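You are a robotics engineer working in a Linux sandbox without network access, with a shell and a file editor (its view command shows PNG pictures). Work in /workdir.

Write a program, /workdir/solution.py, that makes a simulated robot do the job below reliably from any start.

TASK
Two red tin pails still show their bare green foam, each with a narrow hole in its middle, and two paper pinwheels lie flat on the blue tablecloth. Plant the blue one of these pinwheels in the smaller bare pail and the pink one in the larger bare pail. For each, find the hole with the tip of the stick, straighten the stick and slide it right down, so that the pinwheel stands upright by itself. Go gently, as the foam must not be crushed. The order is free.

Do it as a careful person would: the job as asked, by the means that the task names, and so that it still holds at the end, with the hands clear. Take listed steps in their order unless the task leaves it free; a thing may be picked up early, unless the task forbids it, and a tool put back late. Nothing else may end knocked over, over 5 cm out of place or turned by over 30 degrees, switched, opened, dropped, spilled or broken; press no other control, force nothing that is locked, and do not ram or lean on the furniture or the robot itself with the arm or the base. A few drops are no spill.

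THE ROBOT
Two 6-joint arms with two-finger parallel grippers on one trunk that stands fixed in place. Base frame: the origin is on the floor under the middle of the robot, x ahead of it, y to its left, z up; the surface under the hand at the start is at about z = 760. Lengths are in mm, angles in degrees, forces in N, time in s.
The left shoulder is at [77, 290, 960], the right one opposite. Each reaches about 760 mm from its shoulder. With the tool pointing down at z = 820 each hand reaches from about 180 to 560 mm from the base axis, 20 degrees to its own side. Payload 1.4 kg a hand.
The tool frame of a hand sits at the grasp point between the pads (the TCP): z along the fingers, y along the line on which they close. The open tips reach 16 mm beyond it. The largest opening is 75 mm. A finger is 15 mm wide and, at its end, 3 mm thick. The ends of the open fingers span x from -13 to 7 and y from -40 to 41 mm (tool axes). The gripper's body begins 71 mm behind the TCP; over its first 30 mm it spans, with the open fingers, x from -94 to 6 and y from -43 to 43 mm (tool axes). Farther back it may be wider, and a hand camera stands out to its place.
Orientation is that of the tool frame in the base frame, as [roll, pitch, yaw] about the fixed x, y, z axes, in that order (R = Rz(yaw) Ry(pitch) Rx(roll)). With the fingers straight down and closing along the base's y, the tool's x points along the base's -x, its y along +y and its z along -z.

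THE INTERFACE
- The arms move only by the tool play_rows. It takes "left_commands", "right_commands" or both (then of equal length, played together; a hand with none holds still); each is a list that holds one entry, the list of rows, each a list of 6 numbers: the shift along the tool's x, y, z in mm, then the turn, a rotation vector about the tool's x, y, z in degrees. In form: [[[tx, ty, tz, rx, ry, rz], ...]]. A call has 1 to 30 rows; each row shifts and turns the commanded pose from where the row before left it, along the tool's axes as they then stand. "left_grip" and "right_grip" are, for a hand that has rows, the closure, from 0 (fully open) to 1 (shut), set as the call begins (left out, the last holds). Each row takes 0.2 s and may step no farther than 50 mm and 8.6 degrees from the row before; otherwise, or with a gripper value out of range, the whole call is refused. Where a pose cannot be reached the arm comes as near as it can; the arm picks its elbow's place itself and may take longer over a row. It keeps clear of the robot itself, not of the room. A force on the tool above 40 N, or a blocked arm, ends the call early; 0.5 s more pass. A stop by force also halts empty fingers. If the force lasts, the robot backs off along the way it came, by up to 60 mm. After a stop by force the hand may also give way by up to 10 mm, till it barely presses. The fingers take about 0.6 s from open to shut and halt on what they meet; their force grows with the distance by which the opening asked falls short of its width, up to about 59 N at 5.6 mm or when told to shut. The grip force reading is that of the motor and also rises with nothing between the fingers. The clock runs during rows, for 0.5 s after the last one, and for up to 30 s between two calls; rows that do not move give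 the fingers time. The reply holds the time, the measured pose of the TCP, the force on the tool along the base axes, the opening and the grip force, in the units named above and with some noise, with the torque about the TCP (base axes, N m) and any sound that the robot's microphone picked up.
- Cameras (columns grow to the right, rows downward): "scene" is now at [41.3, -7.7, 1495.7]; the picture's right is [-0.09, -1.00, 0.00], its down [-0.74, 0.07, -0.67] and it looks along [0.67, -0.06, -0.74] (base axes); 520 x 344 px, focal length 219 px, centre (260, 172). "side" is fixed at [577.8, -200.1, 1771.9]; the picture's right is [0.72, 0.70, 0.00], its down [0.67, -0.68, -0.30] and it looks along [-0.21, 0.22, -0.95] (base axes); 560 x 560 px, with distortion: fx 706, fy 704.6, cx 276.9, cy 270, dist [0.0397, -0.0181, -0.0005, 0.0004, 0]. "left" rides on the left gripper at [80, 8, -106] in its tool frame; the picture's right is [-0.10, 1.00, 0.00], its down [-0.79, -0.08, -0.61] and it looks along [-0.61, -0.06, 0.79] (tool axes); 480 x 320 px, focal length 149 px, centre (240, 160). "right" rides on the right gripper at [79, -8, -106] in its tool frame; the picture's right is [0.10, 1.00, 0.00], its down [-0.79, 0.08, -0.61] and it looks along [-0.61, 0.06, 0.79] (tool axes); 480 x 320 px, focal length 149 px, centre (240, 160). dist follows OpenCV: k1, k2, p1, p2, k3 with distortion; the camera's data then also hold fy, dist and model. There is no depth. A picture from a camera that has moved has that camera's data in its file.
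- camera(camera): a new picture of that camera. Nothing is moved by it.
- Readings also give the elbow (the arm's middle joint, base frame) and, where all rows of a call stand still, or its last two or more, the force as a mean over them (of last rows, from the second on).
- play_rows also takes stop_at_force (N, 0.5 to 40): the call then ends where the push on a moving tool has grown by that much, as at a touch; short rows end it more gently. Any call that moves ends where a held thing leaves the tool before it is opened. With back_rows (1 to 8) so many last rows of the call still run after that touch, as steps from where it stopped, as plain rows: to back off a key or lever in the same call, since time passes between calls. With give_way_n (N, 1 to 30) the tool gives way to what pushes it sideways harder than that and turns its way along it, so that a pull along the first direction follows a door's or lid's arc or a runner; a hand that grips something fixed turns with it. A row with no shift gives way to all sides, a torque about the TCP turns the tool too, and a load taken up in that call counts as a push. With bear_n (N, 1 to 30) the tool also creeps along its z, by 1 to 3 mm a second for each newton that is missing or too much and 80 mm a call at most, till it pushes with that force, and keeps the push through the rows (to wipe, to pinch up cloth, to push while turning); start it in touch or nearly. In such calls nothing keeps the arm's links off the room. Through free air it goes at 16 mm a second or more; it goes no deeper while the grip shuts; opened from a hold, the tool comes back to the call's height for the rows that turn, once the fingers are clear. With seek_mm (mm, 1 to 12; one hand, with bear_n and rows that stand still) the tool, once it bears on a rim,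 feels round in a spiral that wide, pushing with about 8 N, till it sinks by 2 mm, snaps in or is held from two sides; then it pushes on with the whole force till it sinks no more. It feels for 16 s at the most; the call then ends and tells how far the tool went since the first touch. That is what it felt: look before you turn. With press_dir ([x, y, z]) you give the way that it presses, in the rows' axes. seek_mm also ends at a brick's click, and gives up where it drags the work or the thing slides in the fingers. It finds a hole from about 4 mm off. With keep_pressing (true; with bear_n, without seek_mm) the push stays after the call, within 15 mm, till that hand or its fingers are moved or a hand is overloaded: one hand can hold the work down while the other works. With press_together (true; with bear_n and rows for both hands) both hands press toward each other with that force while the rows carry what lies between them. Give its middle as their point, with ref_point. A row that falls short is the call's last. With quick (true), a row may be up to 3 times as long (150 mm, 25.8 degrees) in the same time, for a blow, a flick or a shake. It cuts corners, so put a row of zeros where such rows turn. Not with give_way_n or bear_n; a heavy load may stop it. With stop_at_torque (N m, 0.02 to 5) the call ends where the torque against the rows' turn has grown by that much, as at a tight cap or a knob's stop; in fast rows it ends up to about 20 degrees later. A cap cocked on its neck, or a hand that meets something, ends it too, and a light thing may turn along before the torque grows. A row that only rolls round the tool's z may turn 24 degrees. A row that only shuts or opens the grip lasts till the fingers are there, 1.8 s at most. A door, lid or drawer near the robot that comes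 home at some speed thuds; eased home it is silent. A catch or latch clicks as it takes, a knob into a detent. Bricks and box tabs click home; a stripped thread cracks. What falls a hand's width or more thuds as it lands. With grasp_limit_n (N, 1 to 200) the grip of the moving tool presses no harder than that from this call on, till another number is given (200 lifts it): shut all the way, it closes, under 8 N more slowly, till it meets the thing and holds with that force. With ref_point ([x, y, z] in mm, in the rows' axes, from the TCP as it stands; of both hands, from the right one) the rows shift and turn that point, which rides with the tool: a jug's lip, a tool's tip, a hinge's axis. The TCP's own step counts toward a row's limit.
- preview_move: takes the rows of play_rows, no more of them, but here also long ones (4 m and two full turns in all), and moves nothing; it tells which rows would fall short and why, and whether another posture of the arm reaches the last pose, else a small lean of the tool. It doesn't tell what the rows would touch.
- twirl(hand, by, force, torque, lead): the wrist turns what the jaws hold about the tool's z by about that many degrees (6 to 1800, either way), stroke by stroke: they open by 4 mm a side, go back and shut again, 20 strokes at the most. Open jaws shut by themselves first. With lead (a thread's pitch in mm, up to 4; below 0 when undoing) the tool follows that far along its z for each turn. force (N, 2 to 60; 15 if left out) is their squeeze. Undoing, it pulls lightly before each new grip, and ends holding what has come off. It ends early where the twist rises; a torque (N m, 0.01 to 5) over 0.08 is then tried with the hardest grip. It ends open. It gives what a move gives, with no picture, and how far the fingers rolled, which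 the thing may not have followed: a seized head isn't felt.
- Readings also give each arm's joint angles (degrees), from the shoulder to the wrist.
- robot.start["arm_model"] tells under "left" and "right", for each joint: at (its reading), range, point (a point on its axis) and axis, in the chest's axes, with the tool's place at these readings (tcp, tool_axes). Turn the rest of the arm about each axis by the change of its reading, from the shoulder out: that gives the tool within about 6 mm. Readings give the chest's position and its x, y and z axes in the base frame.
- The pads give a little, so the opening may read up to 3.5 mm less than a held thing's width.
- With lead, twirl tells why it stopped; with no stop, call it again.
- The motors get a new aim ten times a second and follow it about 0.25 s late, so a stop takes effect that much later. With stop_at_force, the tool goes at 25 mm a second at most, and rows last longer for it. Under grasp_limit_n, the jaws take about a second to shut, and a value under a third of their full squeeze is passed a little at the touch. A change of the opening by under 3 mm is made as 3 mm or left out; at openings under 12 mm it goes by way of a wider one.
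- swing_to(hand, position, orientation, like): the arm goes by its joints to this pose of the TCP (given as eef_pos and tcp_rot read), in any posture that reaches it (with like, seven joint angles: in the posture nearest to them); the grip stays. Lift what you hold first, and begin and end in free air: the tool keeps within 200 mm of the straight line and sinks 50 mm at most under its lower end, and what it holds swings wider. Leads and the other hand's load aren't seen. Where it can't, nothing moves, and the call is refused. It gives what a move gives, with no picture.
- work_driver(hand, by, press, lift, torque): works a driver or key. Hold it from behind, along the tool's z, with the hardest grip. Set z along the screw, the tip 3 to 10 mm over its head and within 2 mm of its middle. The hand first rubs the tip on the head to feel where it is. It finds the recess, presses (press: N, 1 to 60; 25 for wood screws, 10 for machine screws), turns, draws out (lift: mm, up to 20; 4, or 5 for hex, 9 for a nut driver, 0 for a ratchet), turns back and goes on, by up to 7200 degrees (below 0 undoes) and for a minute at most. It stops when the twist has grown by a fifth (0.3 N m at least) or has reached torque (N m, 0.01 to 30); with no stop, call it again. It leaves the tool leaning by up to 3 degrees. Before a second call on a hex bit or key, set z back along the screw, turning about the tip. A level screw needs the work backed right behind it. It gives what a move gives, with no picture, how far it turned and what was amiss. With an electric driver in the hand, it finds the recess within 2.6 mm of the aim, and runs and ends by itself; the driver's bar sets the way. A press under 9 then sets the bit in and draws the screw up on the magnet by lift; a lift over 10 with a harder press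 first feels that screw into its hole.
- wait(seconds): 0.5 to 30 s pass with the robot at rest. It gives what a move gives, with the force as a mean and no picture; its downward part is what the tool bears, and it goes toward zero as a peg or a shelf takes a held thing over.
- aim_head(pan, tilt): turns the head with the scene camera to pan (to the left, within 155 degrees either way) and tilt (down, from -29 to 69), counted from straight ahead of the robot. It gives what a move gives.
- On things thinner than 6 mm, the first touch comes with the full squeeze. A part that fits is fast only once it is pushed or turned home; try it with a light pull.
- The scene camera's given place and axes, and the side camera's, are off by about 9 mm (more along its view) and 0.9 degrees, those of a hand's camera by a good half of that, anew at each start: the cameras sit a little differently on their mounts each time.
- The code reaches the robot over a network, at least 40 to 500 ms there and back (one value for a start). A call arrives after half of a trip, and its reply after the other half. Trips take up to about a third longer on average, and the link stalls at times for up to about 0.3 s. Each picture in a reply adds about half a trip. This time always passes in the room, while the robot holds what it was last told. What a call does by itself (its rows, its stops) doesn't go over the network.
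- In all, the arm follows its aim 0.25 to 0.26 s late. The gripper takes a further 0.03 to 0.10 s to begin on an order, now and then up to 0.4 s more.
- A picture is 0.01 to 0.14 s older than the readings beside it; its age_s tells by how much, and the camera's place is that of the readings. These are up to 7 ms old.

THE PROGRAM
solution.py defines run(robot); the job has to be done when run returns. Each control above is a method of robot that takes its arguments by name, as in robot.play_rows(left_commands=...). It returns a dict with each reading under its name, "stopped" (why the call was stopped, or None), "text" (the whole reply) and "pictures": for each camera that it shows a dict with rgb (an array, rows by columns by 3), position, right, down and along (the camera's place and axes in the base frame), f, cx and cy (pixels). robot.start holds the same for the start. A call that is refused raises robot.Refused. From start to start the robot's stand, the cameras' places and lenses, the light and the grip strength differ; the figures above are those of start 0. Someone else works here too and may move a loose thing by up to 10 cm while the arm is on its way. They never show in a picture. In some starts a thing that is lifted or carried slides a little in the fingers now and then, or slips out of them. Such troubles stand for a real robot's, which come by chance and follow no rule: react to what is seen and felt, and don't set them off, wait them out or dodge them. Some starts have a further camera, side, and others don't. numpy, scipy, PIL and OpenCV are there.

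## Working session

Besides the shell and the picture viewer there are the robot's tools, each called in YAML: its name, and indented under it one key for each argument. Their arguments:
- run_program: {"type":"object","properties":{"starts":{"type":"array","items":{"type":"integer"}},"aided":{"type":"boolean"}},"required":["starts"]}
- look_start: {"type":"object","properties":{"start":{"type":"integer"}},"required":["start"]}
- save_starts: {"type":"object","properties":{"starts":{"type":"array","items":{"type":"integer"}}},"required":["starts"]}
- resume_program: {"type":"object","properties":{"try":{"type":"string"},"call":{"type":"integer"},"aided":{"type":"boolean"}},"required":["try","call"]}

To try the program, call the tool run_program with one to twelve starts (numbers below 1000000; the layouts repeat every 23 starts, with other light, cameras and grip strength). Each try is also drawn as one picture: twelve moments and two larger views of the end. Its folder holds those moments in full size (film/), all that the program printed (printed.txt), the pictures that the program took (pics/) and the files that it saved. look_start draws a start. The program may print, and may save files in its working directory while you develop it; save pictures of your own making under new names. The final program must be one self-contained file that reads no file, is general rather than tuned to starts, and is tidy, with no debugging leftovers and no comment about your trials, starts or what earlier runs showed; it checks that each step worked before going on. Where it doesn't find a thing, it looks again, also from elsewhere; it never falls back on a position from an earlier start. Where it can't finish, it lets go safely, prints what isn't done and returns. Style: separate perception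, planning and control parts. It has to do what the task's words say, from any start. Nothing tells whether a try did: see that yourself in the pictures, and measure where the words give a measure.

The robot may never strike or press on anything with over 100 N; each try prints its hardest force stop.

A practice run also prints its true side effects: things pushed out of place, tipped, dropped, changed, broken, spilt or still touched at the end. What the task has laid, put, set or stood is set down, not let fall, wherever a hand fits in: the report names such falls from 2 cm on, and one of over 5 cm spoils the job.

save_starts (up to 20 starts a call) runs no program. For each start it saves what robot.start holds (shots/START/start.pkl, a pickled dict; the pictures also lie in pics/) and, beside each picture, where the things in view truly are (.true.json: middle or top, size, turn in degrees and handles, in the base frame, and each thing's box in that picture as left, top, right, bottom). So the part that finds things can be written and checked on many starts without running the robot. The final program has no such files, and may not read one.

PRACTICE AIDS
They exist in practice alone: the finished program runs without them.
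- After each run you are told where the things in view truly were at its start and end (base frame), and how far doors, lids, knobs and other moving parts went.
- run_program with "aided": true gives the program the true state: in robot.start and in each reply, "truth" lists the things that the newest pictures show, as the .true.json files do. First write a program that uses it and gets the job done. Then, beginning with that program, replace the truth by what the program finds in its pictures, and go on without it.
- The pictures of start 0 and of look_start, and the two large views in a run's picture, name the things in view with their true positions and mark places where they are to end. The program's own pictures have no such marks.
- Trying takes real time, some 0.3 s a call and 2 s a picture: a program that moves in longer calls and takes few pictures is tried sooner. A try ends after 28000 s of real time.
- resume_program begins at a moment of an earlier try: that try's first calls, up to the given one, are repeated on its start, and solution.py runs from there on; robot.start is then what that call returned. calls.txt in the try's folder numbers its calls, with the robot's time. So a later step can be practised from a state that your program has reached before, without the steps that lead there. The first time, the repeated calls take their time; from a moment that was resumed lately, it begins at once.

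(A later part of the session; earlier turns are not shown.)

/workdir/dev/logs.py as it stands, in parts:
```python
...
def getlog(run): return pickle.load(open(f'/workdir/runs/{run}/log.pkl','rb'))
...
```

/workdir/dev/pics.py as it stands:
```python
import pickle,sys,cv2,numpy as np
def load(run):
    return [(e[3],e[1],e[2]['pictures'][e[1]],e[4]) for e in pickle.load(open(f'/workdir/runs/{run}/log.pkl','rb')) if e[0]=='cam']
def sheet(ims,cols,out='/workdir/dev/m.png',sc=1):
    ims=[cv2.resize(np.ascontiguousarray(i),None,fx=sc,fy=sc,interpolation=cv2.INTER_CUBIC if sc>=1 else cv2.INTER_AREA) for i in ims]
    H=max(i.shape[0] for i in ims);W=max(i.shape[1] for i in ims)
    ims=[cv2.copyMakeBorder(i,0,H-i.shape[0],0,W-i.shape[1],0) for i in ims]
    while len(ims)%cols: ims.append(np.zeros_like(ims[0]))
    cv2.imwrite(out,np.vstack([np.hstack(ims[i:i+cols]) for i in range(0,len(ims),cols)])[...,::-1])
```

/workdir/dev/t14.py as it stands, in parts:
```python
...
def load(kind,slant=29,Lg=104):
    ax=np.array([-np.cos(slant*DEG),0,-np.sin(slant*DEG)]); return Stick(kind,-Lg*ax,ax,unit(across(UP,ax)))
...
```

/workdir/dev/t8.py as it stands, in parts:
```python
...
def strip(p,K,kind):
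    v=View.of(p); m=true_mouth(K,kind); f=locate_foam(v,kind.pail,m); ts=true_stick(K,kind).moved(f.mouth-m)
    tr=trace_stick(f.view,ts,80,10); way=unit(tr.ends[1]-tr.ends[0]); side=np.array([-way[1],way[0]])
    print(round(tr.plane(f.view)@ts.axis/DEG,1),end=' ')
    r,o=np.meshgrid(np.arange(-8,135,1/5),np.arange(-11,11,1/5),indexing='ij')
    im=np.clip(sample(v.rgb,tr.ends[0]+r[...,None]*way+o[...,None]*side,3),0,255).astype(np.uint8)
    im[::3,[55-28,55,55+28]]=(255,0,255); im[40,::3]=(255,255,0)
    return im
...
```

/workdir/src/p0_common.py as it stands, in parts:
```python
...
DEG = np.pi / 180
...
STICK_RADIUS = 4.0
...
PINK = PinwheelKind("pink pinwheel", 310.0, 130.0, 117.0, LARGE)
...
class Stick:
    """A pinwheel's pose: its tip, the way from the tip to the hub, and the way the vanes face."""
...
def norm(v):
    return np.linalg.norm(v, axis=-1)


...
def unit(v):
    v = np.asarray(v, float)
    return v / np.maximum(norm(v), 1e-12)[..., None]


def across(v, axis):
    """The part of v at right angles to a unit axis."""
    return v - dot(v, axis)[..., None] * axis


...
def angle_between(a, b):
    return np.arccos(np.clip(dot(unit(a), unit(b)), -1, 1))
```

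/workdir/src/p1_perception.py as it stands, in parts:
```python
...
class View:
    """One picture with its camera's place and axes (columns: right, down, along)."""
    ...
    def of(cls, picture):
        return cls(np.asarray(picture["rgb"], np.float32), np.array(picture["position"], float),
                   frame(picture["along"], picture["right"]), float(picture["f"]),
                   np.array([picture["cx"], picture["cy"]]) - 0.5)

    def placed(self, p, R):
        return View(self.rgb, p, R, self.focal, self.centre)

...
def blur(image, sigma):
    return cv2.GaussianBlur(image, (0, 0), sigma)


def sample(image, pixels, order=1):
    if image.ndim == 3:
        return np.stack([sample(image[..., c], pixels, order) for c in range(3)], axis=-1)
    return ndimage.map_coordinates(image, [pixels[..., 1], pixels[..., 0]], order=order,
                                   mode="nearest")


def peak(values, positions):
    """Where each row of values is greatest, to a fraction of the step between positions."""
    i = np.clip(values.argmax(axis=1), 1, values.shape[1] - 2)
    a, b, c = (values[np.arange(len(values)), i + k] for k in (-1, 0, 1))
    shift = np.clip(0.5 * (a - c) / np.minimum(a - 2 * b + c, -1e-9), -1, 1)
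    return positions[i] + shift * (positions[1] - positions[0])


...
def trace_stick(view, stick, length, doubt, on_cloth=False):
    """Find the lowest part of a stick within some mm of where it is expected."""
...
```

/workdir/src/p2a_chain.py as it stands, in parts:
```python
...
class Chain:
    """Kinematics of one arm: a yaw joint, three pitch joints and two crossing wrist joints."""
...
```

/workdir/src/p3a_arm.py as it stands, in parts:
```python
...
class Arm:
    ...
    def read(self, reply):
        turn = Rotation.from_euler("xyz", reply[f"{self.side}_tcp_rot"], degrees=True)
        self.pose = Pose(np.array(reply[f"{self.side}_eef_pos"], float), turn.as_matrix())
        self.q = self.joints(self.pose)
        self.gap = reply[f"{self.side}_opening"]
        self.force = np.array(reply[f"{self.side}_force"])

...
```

View /workdir/dev/m.png

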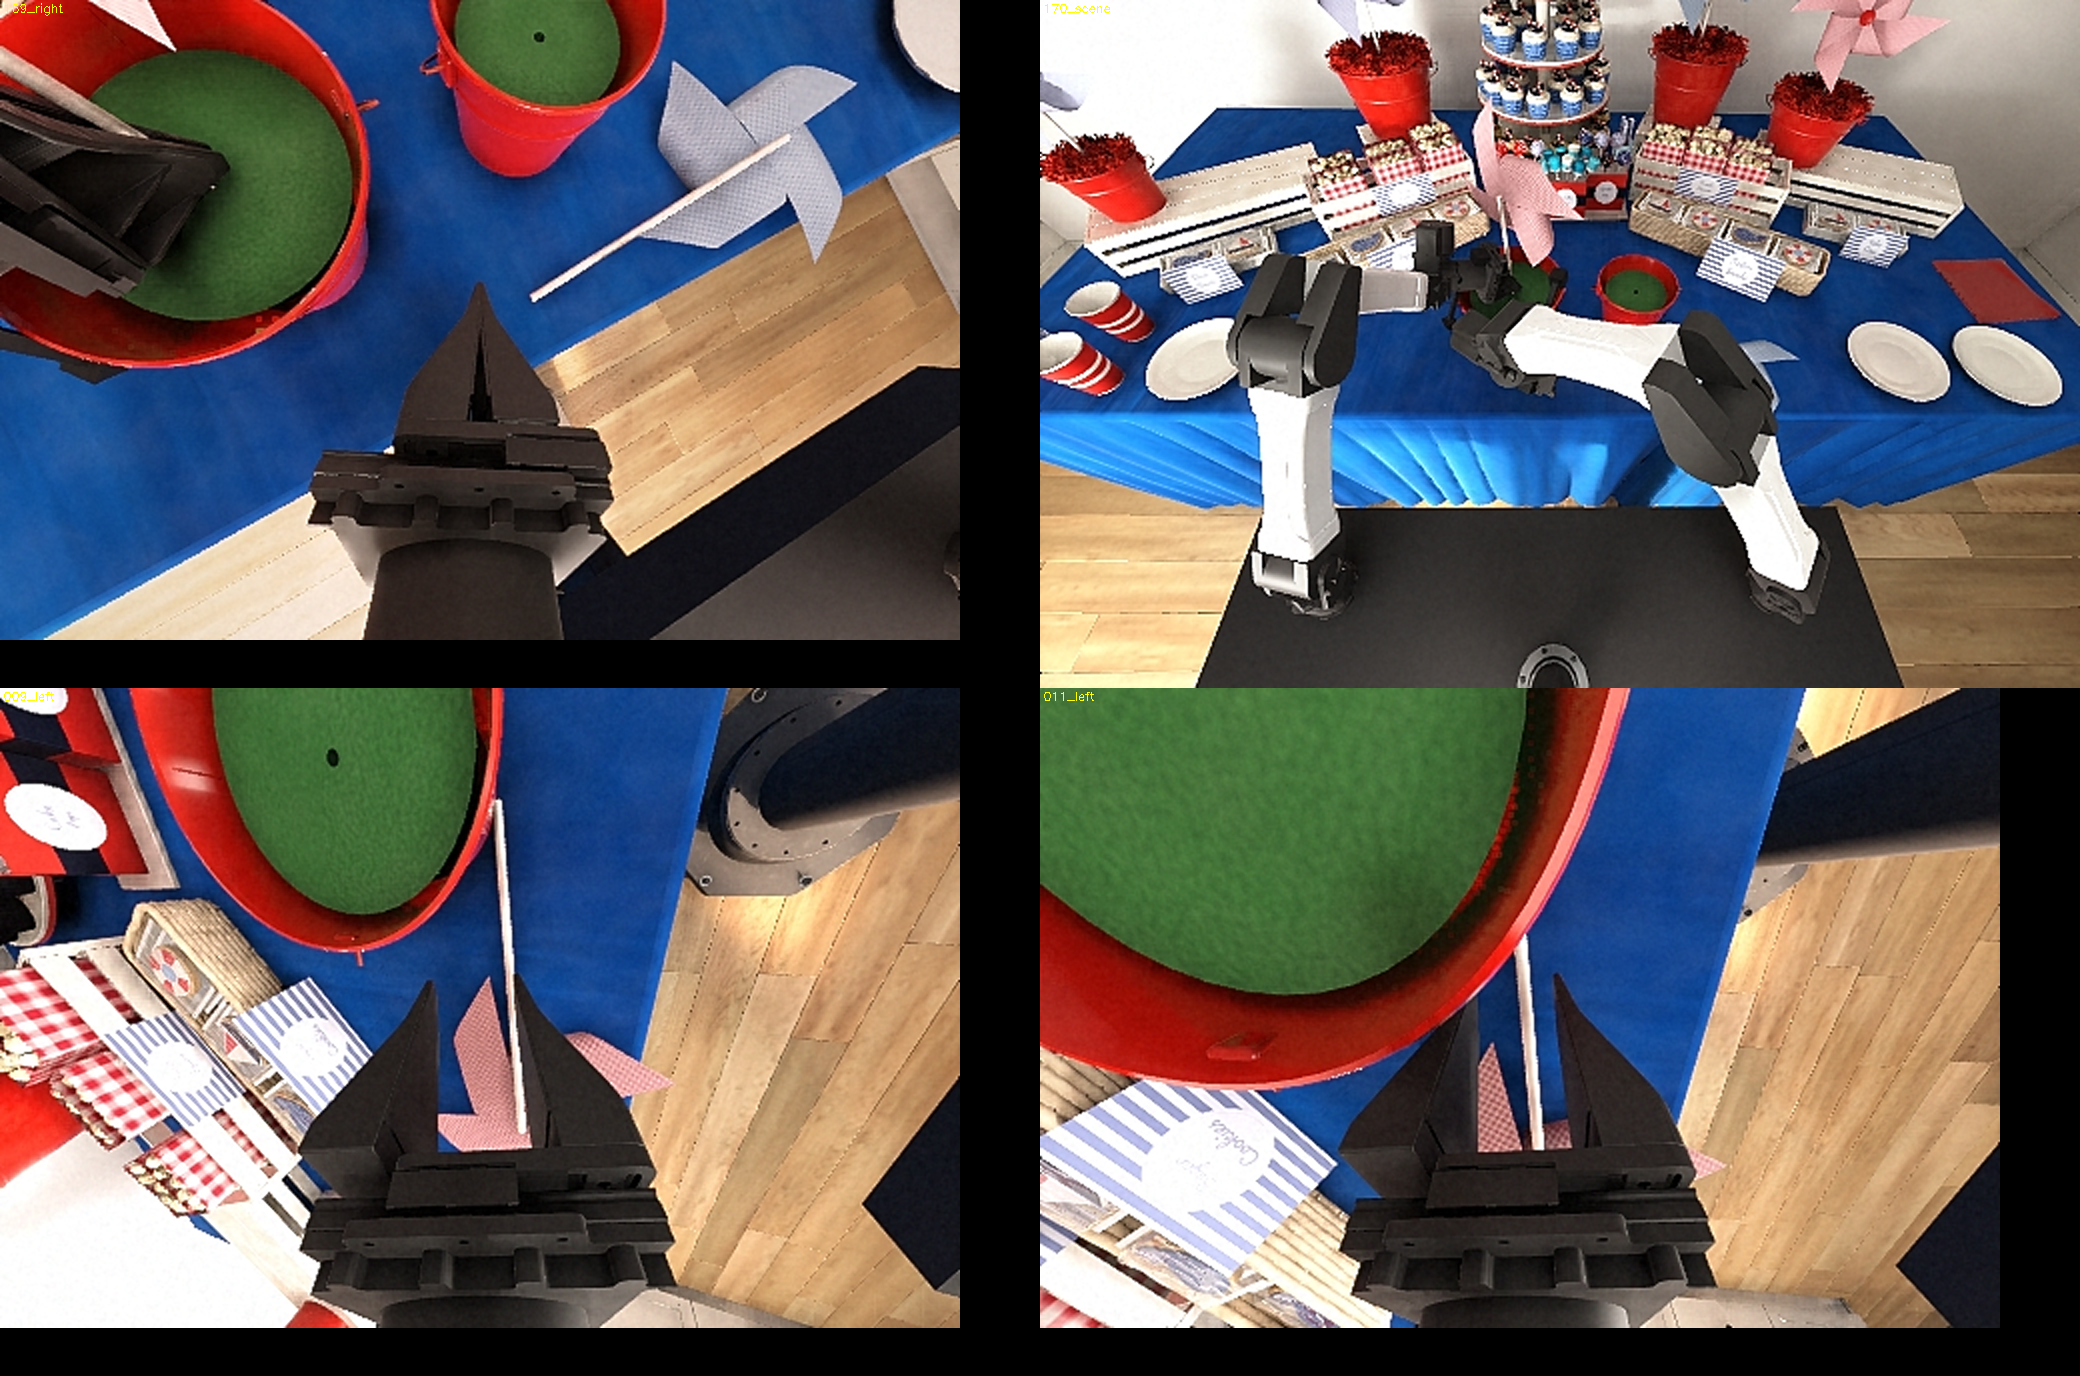

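```bash
cd /workdir && awk '$1>250' runs/024_start14/notes.txt | grep -E "two|TROUBLE|ENTER|SLIDE|foam|DONE|shut" | cut -c1-200 | head -40; ls runs/024_start14/pics | grep png | tr '\n' ' ' | sed 's/.png//g' | cut -c400-1500
```

```text
269 shut 5.40 [-1.11 -0.59 -7.27]
278 foam [-45.55 -9.29 0. ] -40.00 [ 5.24 1.16 100.44 23.7 61.04 -21.91]
281 foam [15.16 1.15 0. ] -50.00 [ 1.66 -0.67 100.97 30.82 49.8 -32.54]
284 foam [ 0.56 -2.38 0. ] -50.00 [ 1.42 1.27 98.59 30.9 49.6 -32.69]
293 two [-18.99 27.62 53.25] [(1.12), (0.15)] [False, True] L 58.3 s 31.2 g [ 17.2 -2.3 -28.5] gap 5.7 | TL 88.8 s 15.6 g [ 2.8 -3.7 -9.9]
293 TROUBLE the pink pinwheel has slid in the fingers
345 shut 5.40 [-0.71 -0.11 -6.28]
354 foam [-31.27 -9.22 0. ] -40.00 [ 5.37 1.08 100.79 23.22 60.93 -21.92]
357 foam [1.71 2.16 0. ] -50.00 [ 1.53 1.24 99.16 29.66 49.62 -32.53]
370 two [-9.15 13.2 12.34] [(0.97), (0.81)] [True, True] L 102.5 s 25.9 g [ 4.3 -5.5 -8.8] gap 5.4 | TL 87.0 s 27.8 g [ 5. -4.3 -9.4]
382 two [ 2.47 -4.19 -3.37] [(0.98), (0.97)] [True, True] L 105.6 s 24.7 g [ 1.1 -6.4 -2.4] gap 5.4 | TL 88.8 s 27.9 g [ 4.2 -6.5 -7.7]
388 two [-2.81 5.2 4.59] [(0.97), (0.95)] [True, True] L 101.3 s 26.3 g [ 5.2 -5.6 -10.5] gap 5.4 | TL 88.5 s 27.8 g [ 4. -6.7 -7.3]
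395 ENTER True [-0.89 0.3 -6.6 ]
404 SLIDE 43.00 42.38 -0.17 [-2.8 -0.4 0.1] T [ -0.5 1.8 -41. ] [0.9 0.1] m[578. 90. 872.] 0
418 TROUBLE the pink pinwheel doesn't go right down
465 shut 5.40 [-0.48 -3.86 -6.29]
474 foam [-43.7 -10.02 0. ] -40.00 [ 4.88 1.4 100.52 23.31 60.6 -22.14]
477 foam [10.6 0.54 0. ] -50.00 [ 1.52 -0.3 100.7 29.89 49.76 -32.47]
487 two [-19.41 25.71 52.99] [(1.1), (0.13)] [False, True] L 50.4 s 44.1 g [ 30.9 -1.3 -31.9] gap 5.7 | TL 91.6 s 9.7 g [ 1.8 -4. -10.9]
487 TROUBLE the pink pinwheel has slid in the fingers
531 shut 5.40 [ 0.55 -2.1 -5.79]
540 foam [-49.4 -7.75 0. ] -40.00 [ 4.58 1.61 99.94 23.51 60.18 -21.88]
543 foam [15.58 -1.57 0. ] -50.00 [ 0.88 -1. 101.29 29.82 49.04 -32.32]
546 foam [0.12 1.16 0. ] -50.00 [ 1.11 1.25 98.95 29.97 49.18 -32.25]
556 TROUBLE the stick is out of sight
602 shut 5.80 [-0.71 0.99 -7.07]
611 foam [-31.9 -10.04 0. ] -30.00 [ 12.36 -3.18 105.94 18.32 74.98 -11.24]
614 foam [0.18 2.03 0. ] -60.00 [ -3.2 13.06 83.32 44.56 39.31 -46.57]
623 two [-4. 8.33 7.42] [(0.98), (0.87)] [True, True] L 107.0 s 28.8 g [ 4. -5.7 -7.2] gap 5.8 | TL 94.5 s 30.1 g [ 2.9 -3.2 -4.8]
636 two [ 0.94 -2.57 -2.13] [(0.98), (0.99)] [True, True] L 109.0 s 28.3 g [ 2.2 -6.2 -4. ] gap 5.8 | TL 96.1 s 29.8 g [ 2.5 -5.1 -4.1]
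641 two [-0.21 1.33 1.08] [(0.98), (0.98)] [True, True] L 108.0 s 28.7 g [ 3.2 -6.3 -5.7] gap 5.8 | TL 96.8 s 29.9 g [ 2.4 -4.9 -3.9]
651 ENTER False [ 2.29 -3.56 -3.63]
654 two [ 0.65 -3.9 -3.22] [(0.99), (0.99)] [True, True] L 111.2 s 27.8 g [ 0.4 -6.4 -0.8] gap 5.8 | TL 96.7 s 29.7 g [ 2.4 -5.8 -4. ]
667 two [-0.27 1.55 1.17] [(0.99), (0.94)] [True, True] L 110.0 s 27.8 g [ 1.3 -6.6 -2.3] gap 5.8 | TL 96.3 s 29.6 g [ 2.6 -5.1 -4.5]
674 two [-1.49 5.13 4.51] [(0.98), (0.96)] [True, True] L 105.6 s 29.3 g [ 5.3 -5.8 -9.4] gap 5.8 | TL 96.0 s 29.8 g [ 2.5 -4.1 -4.3]
686 ENTER False [ 4.44 -2.19 -1.79]
689 two [ 1.09 -4.51 -3.78] [(0.95), (1.02)] [True, True] L 109.5 s 28.0 g [ 1.8 -6.2 -3.3] gap 5.8 | TL 96.5 s 29.9 g [ 2.4 -4.1 -4.1]
704 two [ 0.31 -0.47 -0.48] [(0.98), (0.97)] [True, True] L 110.0 s 27.7 g [ 1.3 -6.5 -2.3] gap 5.8 | TL 95.5 s 29.7 g [ 2.2 -5.7 -3.6]
710 two [-0.98 3.74 3.17] [(0.98), (0.96)] [True, True] L 106.8 s 28.7 g [ 4.1 -6.3 -7.3] gap 5.8 | TL 96.5 s 29.8 g [ 1.7 -5.8 -2.7]
719 ENTER True [-1.04 0.85 -7.52]
t 204_right 205_left 213_right 214_left 225_right 226_left 241_right 242_left 250_right 251_left 278_left 281_left 287_scene 291_left 294_left 296_left 307_left 309_left 311_left 315_left 316_left 318_left 319_left 321_left 322_left 327_left 329_left 331_left 332_right 362_scene 365_left 373_left 377_left 388_left 390_left 392_left 395_left 396_left 399_left 400_left 404_left 409_left 412_left 413_right 425_left 426_right 431_left 432_right 448_right 495_scene 498_left 501_left 503_left 513_left 515_left 518_left 521_left 522_left 524_left 525_left 529_left 532_left 534_left 535_right 564_scene 567_left 570_left 572_left 582_left 584_left 586_left 590_left 591_left 593_left 594_left 596_left 597_left 601_left 604_left 606_left 607_right 635_scene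 639_left 642_left 645_left 655_left 657_left 659_left 663_left 664_left 666_left 667_left 671_left 673_left 675_left 676_right 688_left 689_right 693_left 694_right 706_left 707_right 720_left 721_right 727_left 728_right 742_left 743_right 757_left 758_right 763_left 764_right 798_right 801_right 
```

```bash
cd /workdir/dev && cat lib.py logs.py | head -60; cat > t15.py <<'E'
from lib import *
import pickle, glob, re
def width_near_end(view, ends):
    way = unit(ends[1] - ends[0]); side = np.array([-way[1], way[0]])
    offsets = np.arange(-15, 15.1, 0.25)
    rows = np.arange(5.0, 26)
    pixels = ends[0] + rows[:, None, None] * way + offsets[:, None] * side
    slope = norm(np.median(np.gradient(sample(blur(view.rgb, 0.6), pixels, 3), axis=1), axis=0))
    middle = len(offsets) // 2
    e = peak(slope[None, :middle - 4], offsets[:middle - 4])[0], peak(slope[None, middle + 5:], offsets[middle + 5:])[0]
    return ends[0] + 15 * way + np.outer(e, side)
out = []
for d in sorted(glob.glob('../runs/02[345]_*')):
    log = pickle.load(open(d + '/log.pkl', 'rb')); lines = open(d + '/notes.txt').read().split('\n')
    for i, l in enumerate(lines):
        m = re.match(r'\s*(\d+) LOAD L (\S+) s (\S+).*TL (\S+) s (\S+)', l)
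        if not m: continue
        n = int(m[1]); name, kw, r, _ = log[n]
        if name != 'camera': continue
        side = kw['camera']; ch = Chain(log[0][2], side)
        view = View.of(r['pictures'][side]).placed(ch.lens, ch.lens_axes)
        s0 = 29 * DEG; ax = -np.array([np.cos(s0), 0, np.sin(s0)])
        exp = Stick(PINK, -108 * ax, ax, unit(across(np.array([0, 0, 1.]), ax)))
        tr = trace_stick(view, exp, 83, doubt=20)
        nxt = next((x for x in lines[i:] if ' two ' in x or (' shut ' in x)), '')
        m2 = re.search(r'\] L (\S+) s (\S+) g \[\s*(\S+)\s+(\S+)\s+(\S+)\s*\].*TL (\S+) s (\S+)', nxt)
        if tr is None: print(d, n, 'none'); continue
        rays = unit(view.rays(width_near_end(view, tr.ends)))
        dist = STICK_RADIUS / np.sin(angle_between(*rays) / 2)
        mid = unit(rays.sum(0))
        # the edge pair is only nearly across the stick
        p = view.p + dist * mid
        for _ in range(3):
            a = unit(-p); rr = [unit(across(x, a)) for x in rays]
            p = view.p + mid * STICK_RADIUS / np.sin(angle_between(*rr) / 2) / norm(across(mid, a))
        s = np.arctan2(p[2], p[0]) / DEG
        ok = m2 and abs(float(m2[7]) - float(m[5])) < 6
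        out.append((d[8:], n, tr.tip_seen, s, float(m[5]), float(m2[2]) if ok else np.nan, float(m2[5].strip(']')) if ok else np.nan))
pickle.dump(out, open('t15.pkl', 'wb'))
a = np.array([o[2:] for o in out], float)
g = (a[:, 0] == 1) & np.isfinite(a[:, 3]); e = a[g, 1] - a[g, 3]
print(len(a), 'tip seen: err', np.percentile(e, [1, 10, 50, 90, 99]).round(1), 's', np.percentile(a[a[:,0]==1, 1], [0, 1, 10, 50, 90, 99,100]).round(1))
print('tip seen but low TL', [(o[0], o[1], round(o[3]), o[4]) for o in out if o[2] and o[4] < 19])
for o in out:
    if not o[2]: print(o[0], o[1], '%.1f' % o[3], *o[4:])
E
time python3 t15.py
```

```text
import pickle,sys,time,glob
sys.path.insert(0,'/workdir/dev')
from pics import *
for _f in sorted(glob.glob('/workdir/src/p*.py')): exec(compile(open(_f).read(),_f,'exec'))
np.set_printoptions(precision=2,suppress=True,linewidth=170)
NAMES={PINK:('medium pink pinwheel','left medium pinwheel vanes','floral foam block big'),BLUE:('small blue pinwheel','right small pinwheel vanes','floral foam block small')}
def true_stick(K,kind):
    n,v,_=NAMES[kind]; c=np.array(K[n]['centre']); ax=np.array(K[v]['axis']); u=unit(np.array(K[v]['pivot'])-11*ax-c); u=unit(across(u,unit(ax)))
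    return Stick(kind,c-u*kind.length/2,u,ax)
def true_mouth(K,kind):
    t=K.get(NAMES[kind][2])
    return None if t is None else np.r_[t['centre'][:2],t['foot_top_z'][1]]
def note(*a): pass
from lib import *
def getlog(run): return pickle.load(open(f'/workdir/runs/{run}/log.pkl','rb'))
def rpose(r,side): return Pose(np.array(r[side+'_eef_pos'],float),Rotation.from_euler('xyz',r[side+'_tcp_rot'],degrees=True).as_matrix())
def track(L,side,start=None):
    start=start or L[0][2]; C=Chain(start,side); told=rpose(L[0][2],side); out=[]
    for i,(n,kw,r,K) in enumerate(L):
        if n=='play_rows' and side+'_commands' in kw:
            for row in kw[side+'_commands'][0]:
                told=Pose(told.p+told.R@row[:3],told.R@rotation(np.array(row[3:])*DEG))
            p=rpose(r,side)
            if r['stopped']: told=p
            out.append((i,C.solve([told])[0][0]/DEG,C.solve([p])[0][0]/DEG,len(kw[side+'_commands'][0])))
    return out
414 tip seen: err [-14.8 -13.5  -9.5   1.6  25.3] s [-18.5   6.5  10.2  17.3  30.4  53.3  57.6]
tip seen but low TL [('023_start10', 31, 23, 15.6), ('023_start10', 34, 25, 17.8), ('023_start10', 37, 24, 17.2), ('023_start4', 41, 13, 18.9), ('024_start12', 551, 2, 9.2), ('024_start21', 108, 3, 6.3)]
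024_start12 104 15.0 11.7 10.8 -0.6
024_start12 107 14.6 10.1 10.8 -0.6
024_start12 150 16.1 9.7 nan nan
024_start12 153 15.5 8.9 nan nan
024_start12 548 -0.6 17.6 nan nan
024_start12 554 1.6 9.7 11.5 9.1
024_start12 557 2.3 9.7 11.5 9.1
024_start12 833 3.5 21.2 nan nan
024_start12 835 3.3 21.2 nan nan
024_start12 838 2.9 13.5 16.1 -11.4
024_start12 841 4.5 13.3 16.1 -11.4
024_start12 906 30.0 29.0 nan nan
024_start13 33 1.4 9.1 7.0 -2.5
024_start13 36 7.0 6.9 7.0 -2.5
024_start14 109 18.4 16.8 17.3 0.5
024_start14 112 18.7 16.8 17.3 0.5
024_start14 115 18.2 17.8 17.3 0.5
024_start14 118 18.1 17.8 17.3 0.5
024_start14 274 3.9 16.4 31.2 -28.5
024_start14 277 6.6 16.2 31.2 -28.5
024_start14 280 6.7 15.3 31.2 -28.5
024_start14 283 7.3 15.6 31.2 -28.5
024_start14 470 -1.4 10.8 44.1 -31.9
024_start14 473 1.1 9.5 44.1 -31.9
024_start14 476 1.3 9.0 44.1 -31.9
024_start14 536 -8.8 -0.7 nan nan
024_start14 539 -6.8 -1.6 nan nan
024_start14 542 -7.4 -2.7 nan nan
024_start14 545 -7.5 -2.6 nan nan
024_start14 607 5.2 30.2 28.8 -7.2
024_start15 36 25.9 28.8 27.3 1.4
024_start16 25 11.6 19.0 16.7 1.3
024_start16 27 10.7 19.4 16.7 1.3
024_start16 30 11.1 18.3 16.7 1.3
024_start16 47 12.2 17.8 17.3 -15.9
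024_start16 50 12.3 18.3 17.3 -15.9
024_start16 240 9.7 17.9 15.9 -8.5
024_start16 243 9.8 16.8 15.9 -8.5
024_start16 246 10.4 16.8 15.9 -8.5
024_start21 34 2.1 -0.1 -3.6 21.4
024_start21 37 2.5 -0.3 -3.6 21.4
024_start21 40 2.2 -0.6 -3.6 21.4
024_start21 111 3.0 5.8 5.3 23.3
real	0m25.922s
user	0m24.960s
sys	0m0.664s
```

```bash
cd /workdir/dev && cat > t16.py <<'E'
from logs import *
cases=[('024_start14',607),('024_start15',36),('024_start12',906),('024_start21',108),('024_start12',551),('023_start10',31),('023_start4',41),('024_start14',109),('024_start14',603)]
ims=[]
for run,n in cases:
    L=getlog(run); name,kw,r,_=L[n]; im=np.ascontiguousarray(r['pictures'][kw['camera']]['rgb'][:170,150:330][...,::-1])
    im=cv2.resize(im,None,fx=2.4,fy=2.4,interpolation=cv2.INTER_CUBIC); cv2.putText(im,f'{run} {n}',(3,400),0,0.6,(0,255,255),1); ims.append(im)
ims.append(ims[0]*0)
cv2.imwrite('m.png',np.vstack([np.hstack(ims[:5]),np.hstack(ims[5:])]))
E
python3 t16.py
```

```text
(no output)
```

View /workdir/dev/m.png

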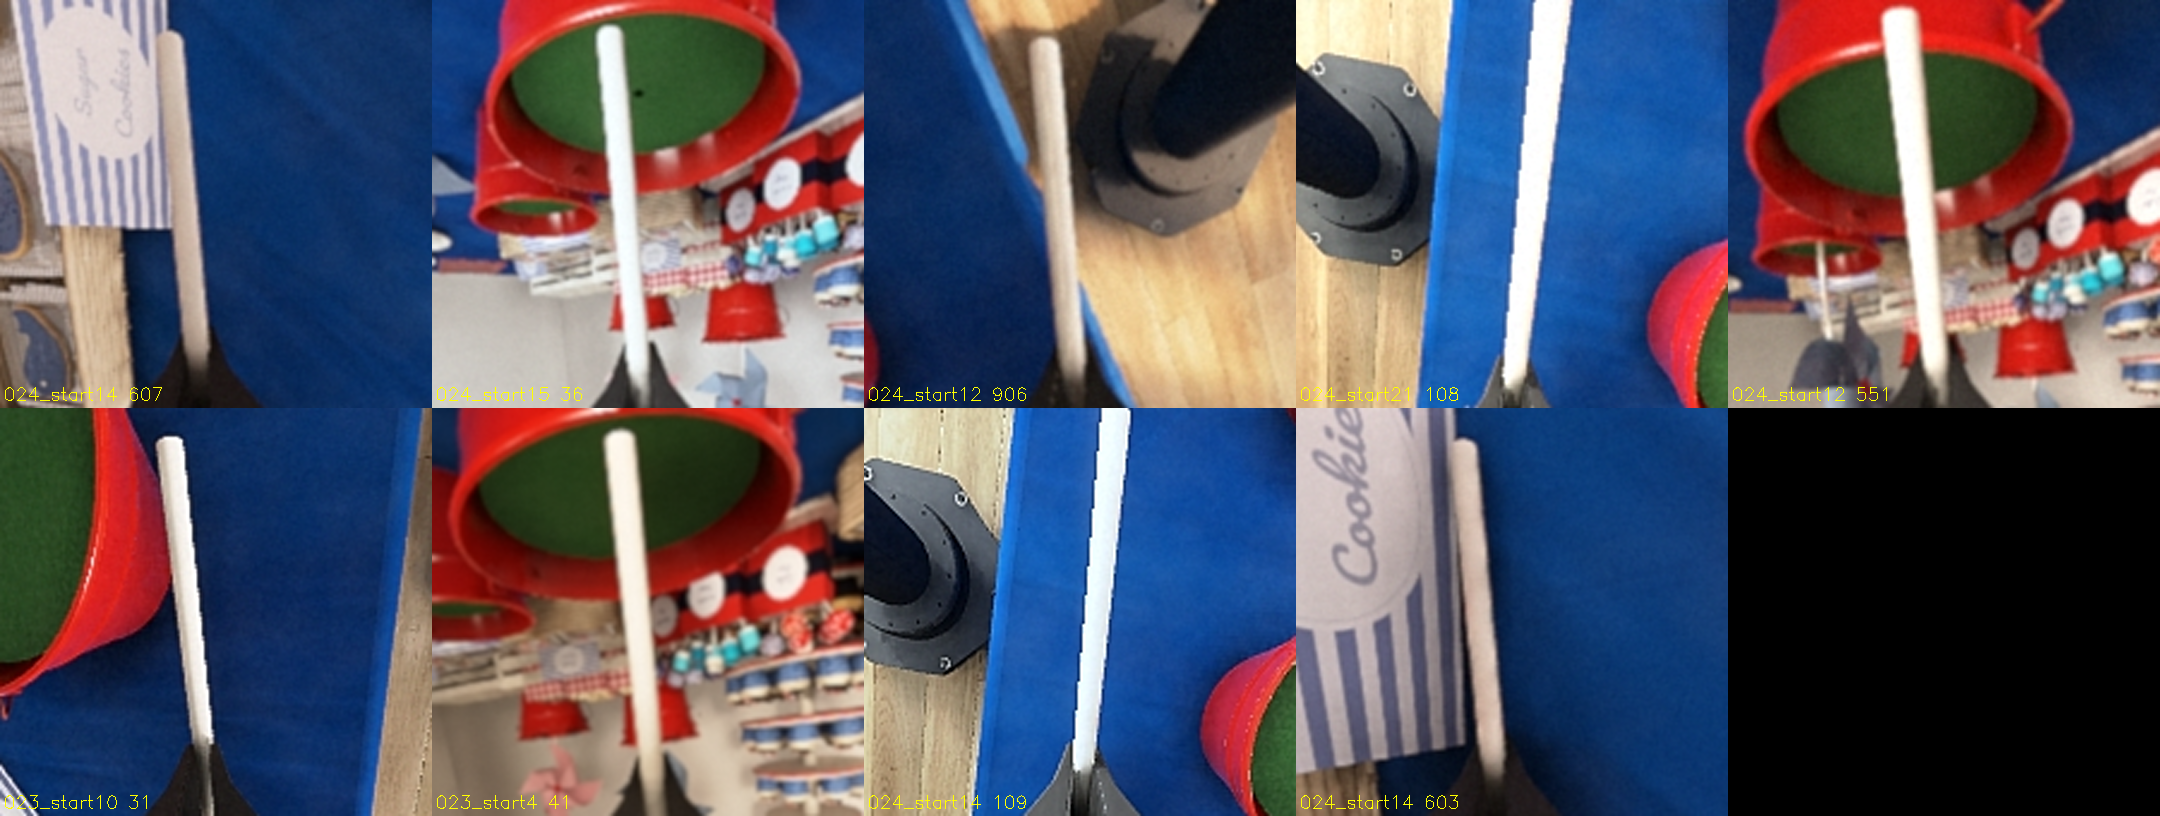

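```bash
cd /workdir/dev && cat > t17a.py <<'E'
from lib import *
import re
out = []
for d in sorted(glob.glob('../runs/02[2345]_*')):
    log = pickle.load(open(d + '/log.pkl', 'rb')); lines = open(d + '/notes.txt').read().split('\n')
    for i, l in enumerate(lines):
        m = re.match(r'\s*(\d+) LOAD L (\S+) s (\S+).*TL (\S+) s (\S+)', l)
        if not m: continue
        n = int(m[1]); name, kw, r, _ = log[n]
        side = kw['camera']; ch = Chain(log[0][2], side)
        nxt = next((x for x in lines[i:] if ' two ' in x or (' shut ' in x)), '')
        m2 = re.search(r'\] L (\S+) s (\S+) g \[\s*(\S+)\s+(\S+)\s+(\S+?)\s*\].*TL (\S+) s (\S+)', nxt)
        pic = dict(r['pictures'][side]); pic['rgb'] = pic['rgb'][:200].copy()
        out.append(dict(run=d[8:], n=n, first=' shut ' in lines[i - 1], pic=pic, lens=ch.lens, axes=ch.lens_axes, tls=float(m[5]), two=[float(x) for x in m2.groups()] if m2 else None))
pickle.dump(out, open('t17.pkl', 'wb')); print(len(out))
E
python3 t17a.py; cat > t17.py <<'E'
from lib import *
def widths(view, trace):
    way = unit(trace.ends[1] - trace.ends[0]); side = np.array([-way[1], way[0]])
    rows = np.arange(6.0, 70); offsets = np.arange(-14, 14.1, 0.25)
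    centre = trace.ends[0] + rows[:, None] * way
    white = sample(blur(view.rgb.min(axis=2), 0.5), centre[:, None] + offsets[:, None] * side)
    inner = white[:, np.abs(offsets) < 4].max(axis=1, keepdims=True)
    outer = np.where(offsets < 0, white[:, :8].mean(axis=1, keepdims=True), white[:, -8:].mean(axis=1, keepdims=True))
    share = (white - outer) / np.maximum(inner - outer, 1)
    w = 0.25 * np.clip((share - 0.25) / 0.3, 0, 1).sum(axis=1)
    clean = (outer < 0.4 * inner).all(axis=1)
    return centre[clean], w[clean], side
def slant(view, centre, w, side):
    rays = [view.rays(centre + s * w[:, None] / 2 * side) for s in (-1, 1)]
    mid = unit(rays[0] + rays[1]); a = -unit([0.87, 0, 0.49]) + 0 * mid
    for _ in range(4):
        p = view.p + mid * (STICK_RADIUS / np.sin(angle_between(across(rays[0], a), across(rays[1], a)) / 2) / norm(across(mid, a)))[:, None]
        a = unit(-p)
    return np.arctan2(p[:, 2], p[:, 0]) / DEG
if __name__ == '__main__':
  D = pickle.load(open('t17.pkl', 'rb')); res = []
  for o in D:
    view = View.of(o['pic']).placed(o['lens'], o['axes'])
    ax = -unit([0.875, 0, 0.485]); exp = Stick(PINK, -108 * ax, ax, unit(across(np.array([0, 0, 1.]), ax)))
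    tr = trace_stick(view, exp, 83, doubt=20)
    c, w, side = widths(view, tr)
    s = np.median(slant(view, c[:30], w[:30], side)) if len(w) > 8 else np.nan
    if o['first']: ref, tl0 = s, o['tls']
    res.append((o['run'], o['n'], o['first'], len(w), s, s - ref, o['tls'] - tl0, o['two'][1] if o['two'] and abs(o['two'][6] - o['tls']) < 6 else np.nan))
  a = np.array([r[2:] for r in res], float)
  print('first', np.nanpercentile(a[a[:, 0] == 1, 2], [0, 5, 50, 95, 100]), 'nan', np.isnan(a[:, 2]).sum(), np.isnan(a[a[:,0]==1, 2]).sum())
  g = (a[:, 0] == 0) & (a[:, 5] > 22)
  print('unturned', g.sum(), np.nanpercentile(a[g, 3], [0, 1, 5, 50, 95, 99, 100]))
  for r in res:
    if not r[2] and (not r[7] > 22 and r[6] < -6 or abs(r[5]) > 5): print(r[0], r[1], r[3], 'abs %.0f rel %.1f TL %.1f two %.1f' % r[4:])
E
python3 t17.py
```

```text
446
first [ 6.05  8.84 18.11 43.08 52.13] nan 1 0
unturned 277 [-26.27 -25.43 -22.4   -1.79  22.65  30.37  32.17]
022_start0 29 64 abs 13 rel -21.9 TL -6.1 two 22.0
022_start0 31 64 abs 12 rel -23.1 TL -6.0 two 22.0
022_start0 34 64 abs 15 rel -19.9 TL -7.8 two 22.0
022_start0 130 56 abs 39 rel 22.6 TL 0.5 two 29.1
022_start1 34 64 abs 24 rel -21.2 TL -0.1 two 29.0
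022_start1 36 64 abs 22 rel -23.6 TL -0.1 two 29.0
022_start1 39 64 abs 24 rel -21.4 TL 1.5 two 29.0
022_start1 138 60 abs 22 rel 9.7 TL -3.1 two 27.7
022_start2 32 64 abs 20 rel -23.0 TL 0.2 two 28.2
022_start2 34 64 abs 18 rel -25.0 TL -0.1 two 28.2
022_start2 37 63 abs 23 rel -20.1 TL 3.2 two 28.2
022_start2 130 64 abs 32 rel 18.7 TL -3.5 two 27.7
022_start3 27 64 abs 20 rel -16.1 TL 0.5 two 25.2
022_start3 29 64 abs 18 rel -18.8 TL 0.4 two 25.2
022_start3 32 62 abs 21 rel -15.2 TL -3.8 two 25.2
022_start3 171 61 abs 44 rel 24.0 TL -6.3 two 26.9
023_start10 29 64 abs 28 rel -24.4 TL -0.2 two nan
023_start10 31 64 abs 22 rel -30.4 TL -13.4 two 15.9
023_start10 34 62 abs 23 rel -29.4 TL -11.2 two 15.9
023_start10 37 54 abs 21 rel -30.8 TL -11.8 two 15.9
023_start10 141 64 abs 20 rel -9.7 TL -9.2 two 19.6
023_start10 143 64 abs 18 rel -11.6 TL -9.1 two 19.6
023_start10 146 57 abs 28 rel -0.8 TL -9.1 two 19.6
023_start11 32 64 abs 25 rel -10.7 TL -0.3 two 28.1
023_start11 34 64 abs 23 rel -13.0 TL -0.1 two 28.1
023_start11 37 56 abs 24 rel -12.3 TL 1.3 two 28.1
023_start11 40 61 abs 25 rel -11.4 TL 1.1 two 28.1
023_start11 138 58 abs 39 rel 22.9 TL 1.3 two 30.1
023_start4 33 64 abs 11 rel -32.3 TL -6.5 two 20.1
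023_start4 35 64 abs 13 rel -30.1 TL -6.8 two 20.1
023_start4 38 60 abs 11 rel -31.9 TL -5.7 two 20.1
023_start4 41 64 abs 10 rel -33.3 TL -7.1 two 20.1
023_start4 148 42 abs 44 rel 26.6 TL 2.6 two 26.4
023_start4 151 61 abs 32 rel 15.1 TL 3.9 two 26.4
023_start4 154 43 abs 30 rel 12.9 TL 4.5 two 26.4
023_start4 270 64 abs 17 rel -19.7 TL -0.5 two 27.6
023_start4 272 64 abs 16 rel -20.6 TL -0.6 two 27.6
023_start4 275 61 abs 15 rel -21.7 TL -0.3 two 27.6
023_start4 278 61 abs 16 rel -21.2 TL -1.1 two 27.6
023_start4 281 64 abs 16 rel -20.8 TL -1.0 two 27.6
023_start4 387 45 abs 44 rel 26.1 TL 2.8 two 28.1
023_start4 390 40 abs 27 rel 8.6 TL 4.8 two 28.1
023_start5 28 64 abs 28 rel -15.7 TL -0.2 two 29.0
023_start5 30 64 abs 27 rel -16.7 TL -0.3 two 29.0
023_start5 33 64 abs 33 rel -10.3 TL 1.9 two 29.0
023_start5 36 55 abs 32 rel -11.6 TL 1.2 two 29.0
023_start5 134 47 abs 37 rel 20.9 TL 3.8 two 28.1
023_start5 137 44 abs 37 rel 20.9 TL 3.4 two 28.1
023_start6 29 64 abs 21 rel -15.6 TL 0.1 two 27.9
023_start6 31 64 abs 20 rel -16.6 TL 0.2 two 27.9
023_start6 34 62 abs 22 rel -14.0 TL -1.7 two 27.9
023_start6 129 64 abs 51 rel 31.5 TL -2.4 two 27.4
023_start7 33 64 abs 25 rel -23.3 TL 0.0 two 30.2
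023_start7 35 64 abs 22 rel -26.3 TL 0.1 two 30.2
023_start7 38 60 abs 22 rel -25.7 TL 2.2 two 30.2
023_start7 41 53 abs 22 rel -25.4 TL 1.6 two 30.2
023_start7 143 55 abs 36 rel 17.0 TL 1.8 two 28.5
023_start8 32 64 abs 15 rel -20.2 TL 0.0 two 25.1
023_start8 34 64 abs 15 rel -20.3 TL 0.0 two 25.1
023_start8 37 57 abs 15 rel -19.5 TL -3.1 two 25.1
023_start8 40 52 abs 14 rel -20.6 TL -3.5 two 25.1
023_start8 104 58 abs 46 rel 32.0 TL -1.4 two 27.7
023_start9 28 64 abs 13 rel -12.4 TL -0.5 two 28.5
023_start9 30 64 abs 12 rel -13.8 TL -0.5 two 28.5
023_start9 33 64 abs 20 rel -5.9 TL -1.9 two 28.5
023_start9 125 43 abs 31 rel 5.9 TL 1.7 two 27.4
024_start12 28 64 abs 11 rel -17.9 TL 0.2 two nan
024_start12 30 64 abs 8 rel -21.1 TL 0.1 two nan
024_start12 33 60 abs 6 rel -22.2 TL -7.8 two 23.1
024_start12 36 64 abs 10 rel -18.3 TL -7.8 two 23.1
024_start12 39 56 abs 8 rel -20.5 TL -7.7 two 23.1
024_start12 104 64 abs 12 rel -16.5 TL -17.5 two 10.8
024_start12 107 63 abs 22 rel -6.6 TL -19.1 two 10.8
024_start12 150 36 abs 37 rel 8.4 TL -19.5 two nan
024_start12 153 31 abs 34 rel 5.9 TL -20.3 two nan
024_start12 295 64 abs 53 rel 25.2 TL -2.1 two 29.7
024_start12 472 64 abs 4 rel -5.2 TL -0.1 two nan
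024_start12 548 64 abs -3 rel -11.6 TL -11.7 two nan
024_start12 551 61 abs 0 rel -8.7 TL -20.1 two 11.5
024_start12 554 64 abs 1 rel -8.0 TL -19.6 two 11.5
024_start12 557 64 abs 1 rel -8.2 TL -19.6 two 11.5
024_start12 833 64 abs 1 rel -7.6 TL -7.9 two nan
024_start12 835 64 abs 1 rel -7.0 TL -7.9 two nan
024_start12 838 61 abs 2 rel -5.8 TL -15.6 two 16.1
024_start12 841 60 abs 2 rel -5.9 TL -15.8 two 16.1
024_start12 909 57 abs 8 rel -12.4 TL -8.0 two 23.9
024_start12 912 57 abs 8 rel -12.4 TL -7.7 two 23.9
024_start13 31 64 abs 16 rel -17.3 TL -0.1 two nan
024_start13 33 64 abs 2 rel -31.3 TL -19.5 two 7.0
024_start13 36 60 abs 4 rel -29.1 TL -21.7 two 7.0
024_start13 243 64 abs 30 rel 10.9 TL 4.9 two 30.4
024_start13 246 46 abs 28 rel 8.8 TL 5.2 two 30.4
024_start14 26 64 abs 13 rel -22.9 TL 0.2 two 27.1
024_start14 28 64 abs 11 rel -25.2 TL 0.0 two 27.1
024_start14 31 62 abs 14 rel -22.1 TL -0.7 two 27.1
024_start14 34 57 abs 15 rel -21.2 TL -1.0 two 27.1
024_start14 109 64 abs 16 rel -12.6 TL -12.2 two 17.3
024_start14 112 58 abs 27 rel -1.1 TL -12.2 two 17.3
024_start14 115 64 abs 24 rel -3.9 TL -11.2 two 17.3
024_start14 118 64 abs 28 rel 0.3 TL -11.2 two 17.3
024_start14 274 64 abs 2 rel -10.2 TL -13.0 two 31.2
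024_start14 277 64 abs 4 rel -8.2 TL -13.2 two 31.2
024_start14 280 64 abs 5 rel -7.4 TL -14.1 two 31.2
024_start14 283 64 abs 5 rel -7.4 TL -13.8 two 31.2
024_start14 470 64 abs -3 rel -14.6 TL -18.6 two 44.1
024_start14 473 64 abs -0 rel -11.8 TL -19.9 two 44.1
024_start14 476 64 abs -0 rel -11.8 TL -20.4 two 44.1
024_start14 536 64 abs -11 rel -24.7 TL -30.3 two nan
024_start14 539 64 abs -8 rel -22.1 TL -31.2 two nan
024_start14 542 64 abs -8 rel -21.9 TL -32.3 two nan
024_start14 545 64 abs -8 rel -21.9 TL -32.2 two nan
024_start14 610 64 abs 16 rel 7.5 TL 1.5 two 28.8
024_start14 613 64 abs 19 rel 10.9 TL -0.8 two 28.8
024_start15 31 64 abs 18 rel -21.4 TL 0.1 two 27.3
024_start15 33 64 abs 16 rel -23.2 TL -0.4 two 27.3
024_start15 36 62 abs 21 rel -18.6 TL 0.7 two 27.3
024_start15 130 64 abs 13 rel -7.3 TL -7.2 two 22.5
024_start15 132 64 abs 11 rel -8.6 TL -7.2 two 22.5
024_start16 25 64 abs 11 rel -28.7 TL -10.4 two 16.7
024_start16 27 64 abs 9 rel -30.6 TL -10.0 two 16.7
024_start16 30 64 abs 12 rel -28.0 TL -11.1 two 16.7
024_start16 47 44 abs 12 rel -27.9 TL -11.6 two 17.3
024_start16 50 44 abs 12 rel -27.7 TL -11.1 two 17.3
024_start16 116 60 abs 44 rel 26.3 TL -0.3 two 29.3
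024_start16 119 58 abs 47 rel 29.1 TL -0.7 two 29.3
024_start16 122 64 abs 50 rel 32.2 TL -0.4 two 29.3
024_start16 240 64 abs 8 rel -12.4 TL -11.8 two 15.9
024_start16 243 64 abs 11 rel -9.5 TL -12.9 two 15.9
024_start16 246 64 abs 10 rel -10.0 TL -12.9 two 15.9
024_start17 31 64 abs 22 rel -16.2 TL -0.2 two 26.2
024_start17 33 64 abs 20 rel -18.1 TL 0.1 two 26.2
024_start17 36 64 abs 21 rel -16.7 TL 0.4 two 26.2
024_start17 131 52 abs 34 rel 8.3 TL 1.2 two 28.8
024_start18 31 64 abs 28 rel -20.5 TL -0.2 two 29.7
024_start18 33 64 abs 28 rel -20.8 TL -0.2 two 29.7
024_start18 36 64 abs 29 rel -19.6 TL 1.1 two 29.7
024_start18 39 64 abs 27 rel -21.3 TL 0.7 two 29.7
024_start18 143 59 abs 60 rel 28.1 TL 4.2 two 31.7
024_start19 30 64 abs 25 rel -7.9 TL -0.4 two 29.9
024_start19 32 64 abs 22 rel -10.7 TL -0.3 two 29.9
024_start19 38 64 abs 27 rel -6.2 TL 0.8 two 29.9
024_start19 134 64 abs 26 rel 12.8 TL -1.4 two 28.6
024_start19 137 64 abs 29 rel 15.5 TL -1.4 two 28.6
024_start20 32 64 abs 18 rel -20.2 TL -0.1 two 26.5
024_start20 34 64 abs 12 rel -25.3 TL 0.0 two 26.5
024_start20 37 64 abs 16 rel -21.3 TL -5.3 two 26.5
024_start20 131 59 abs 43 rel 25.2 TL 2.6 two 30.1
024_start20 134 58 abs 30 rel 11.8 TL 1.5 two 30.1
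024_start20 137 58 abs 34 rel 16.0 TL 2.8 two 30.1
024_start21 32 64 abs 25 rel -14.4 TL -0.5 two nan
024_start21 34 64 abs 0 rel -39.4 TL -28.2 two -3.6
024_start21 37 62 abs 2 rel -37.8 TL -28.4 two -3.6
024_start21 40 64 abs 2 rel -38.0 TL -28.7 two -3.6
024_start21 108 64 abs -1 rel -21.4 TL -23.2 two 5.3
024_start21 111 64 abs 10 rel -9.9 TL -23.7 two 5.3
024_start21 180 64 abs 29 rel -8.8 TL -0.3 two 28.4
024_start21 182 64 abs 27 rel -11.4 TL -0.3 two 28.4
024_start21 185 63 abs 29 rel -9.6 TL -0.2 two 28.4
024_start21 188 52 abs 28 rel -9.9 TL -0.4 two 28.4
024_start21 291 63 abs 37 rel 15.6 TL -1.6 two 28.6
024_start22 31 64 abs 23 rel -17.3 TL -0.1 two 26.8
024_start22 33 64 abs 22 rel -18.2 TL -0.2 two 26.8
024_start22 36 61 abs 24 rel -16.3 TL -2.1 two 26.8
024_start22 39 64 abs 24 rel -16.3 TL -2.5 two 26.8
024_start22 131 55 abs 35 rel 15.1 TL 2.3 two 28.8
024_start22 134 53 abs 35 rel 15.2 TL 2.4 two 28.8
024_start8 35 64 abs 15 rel -16.0 TL -0.3 two 25.3
024_start8 37 64 abs 13 rel -18.3 TL -0.3 two 25.3
024_start8 40 64 abs 15 rel -16.6 TL -3.2 two 25.3
024_start8 43 64 abs 15 rel -16.9 TL -4.0 two 25.3
024_start8 107 58 abs 43 rel 30.0 TL -1.0 two 27.7
025_start12 28 64 abs 9 rel -22.6 TL 0.2 two nan
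025_start12 30 64 abs 6 rel -25.7 TL -0.3 two nan
025_start12 33 57 abs 7 rel -24.8 TL -8.3 two 23.5
025_start12 36 64 abs 6 rel -25.5 TL -8.1 two 23.5
025_start12 39 64 abs 8 rel -23.4 TL -7.9 two 23.5
025_start16 30 64 abs 22 rel -9.7 TL -0.1 two 27.3
025_start16 32 64 abs 20 rel -11.2 TL -0.2 two 27.3
025_start16 35 64 abs 23 rel -8.6 TL -1.2 two 27.3
025_start8 39 59 abs 45 rel 29.9 TL -1.3 two 27.6
```

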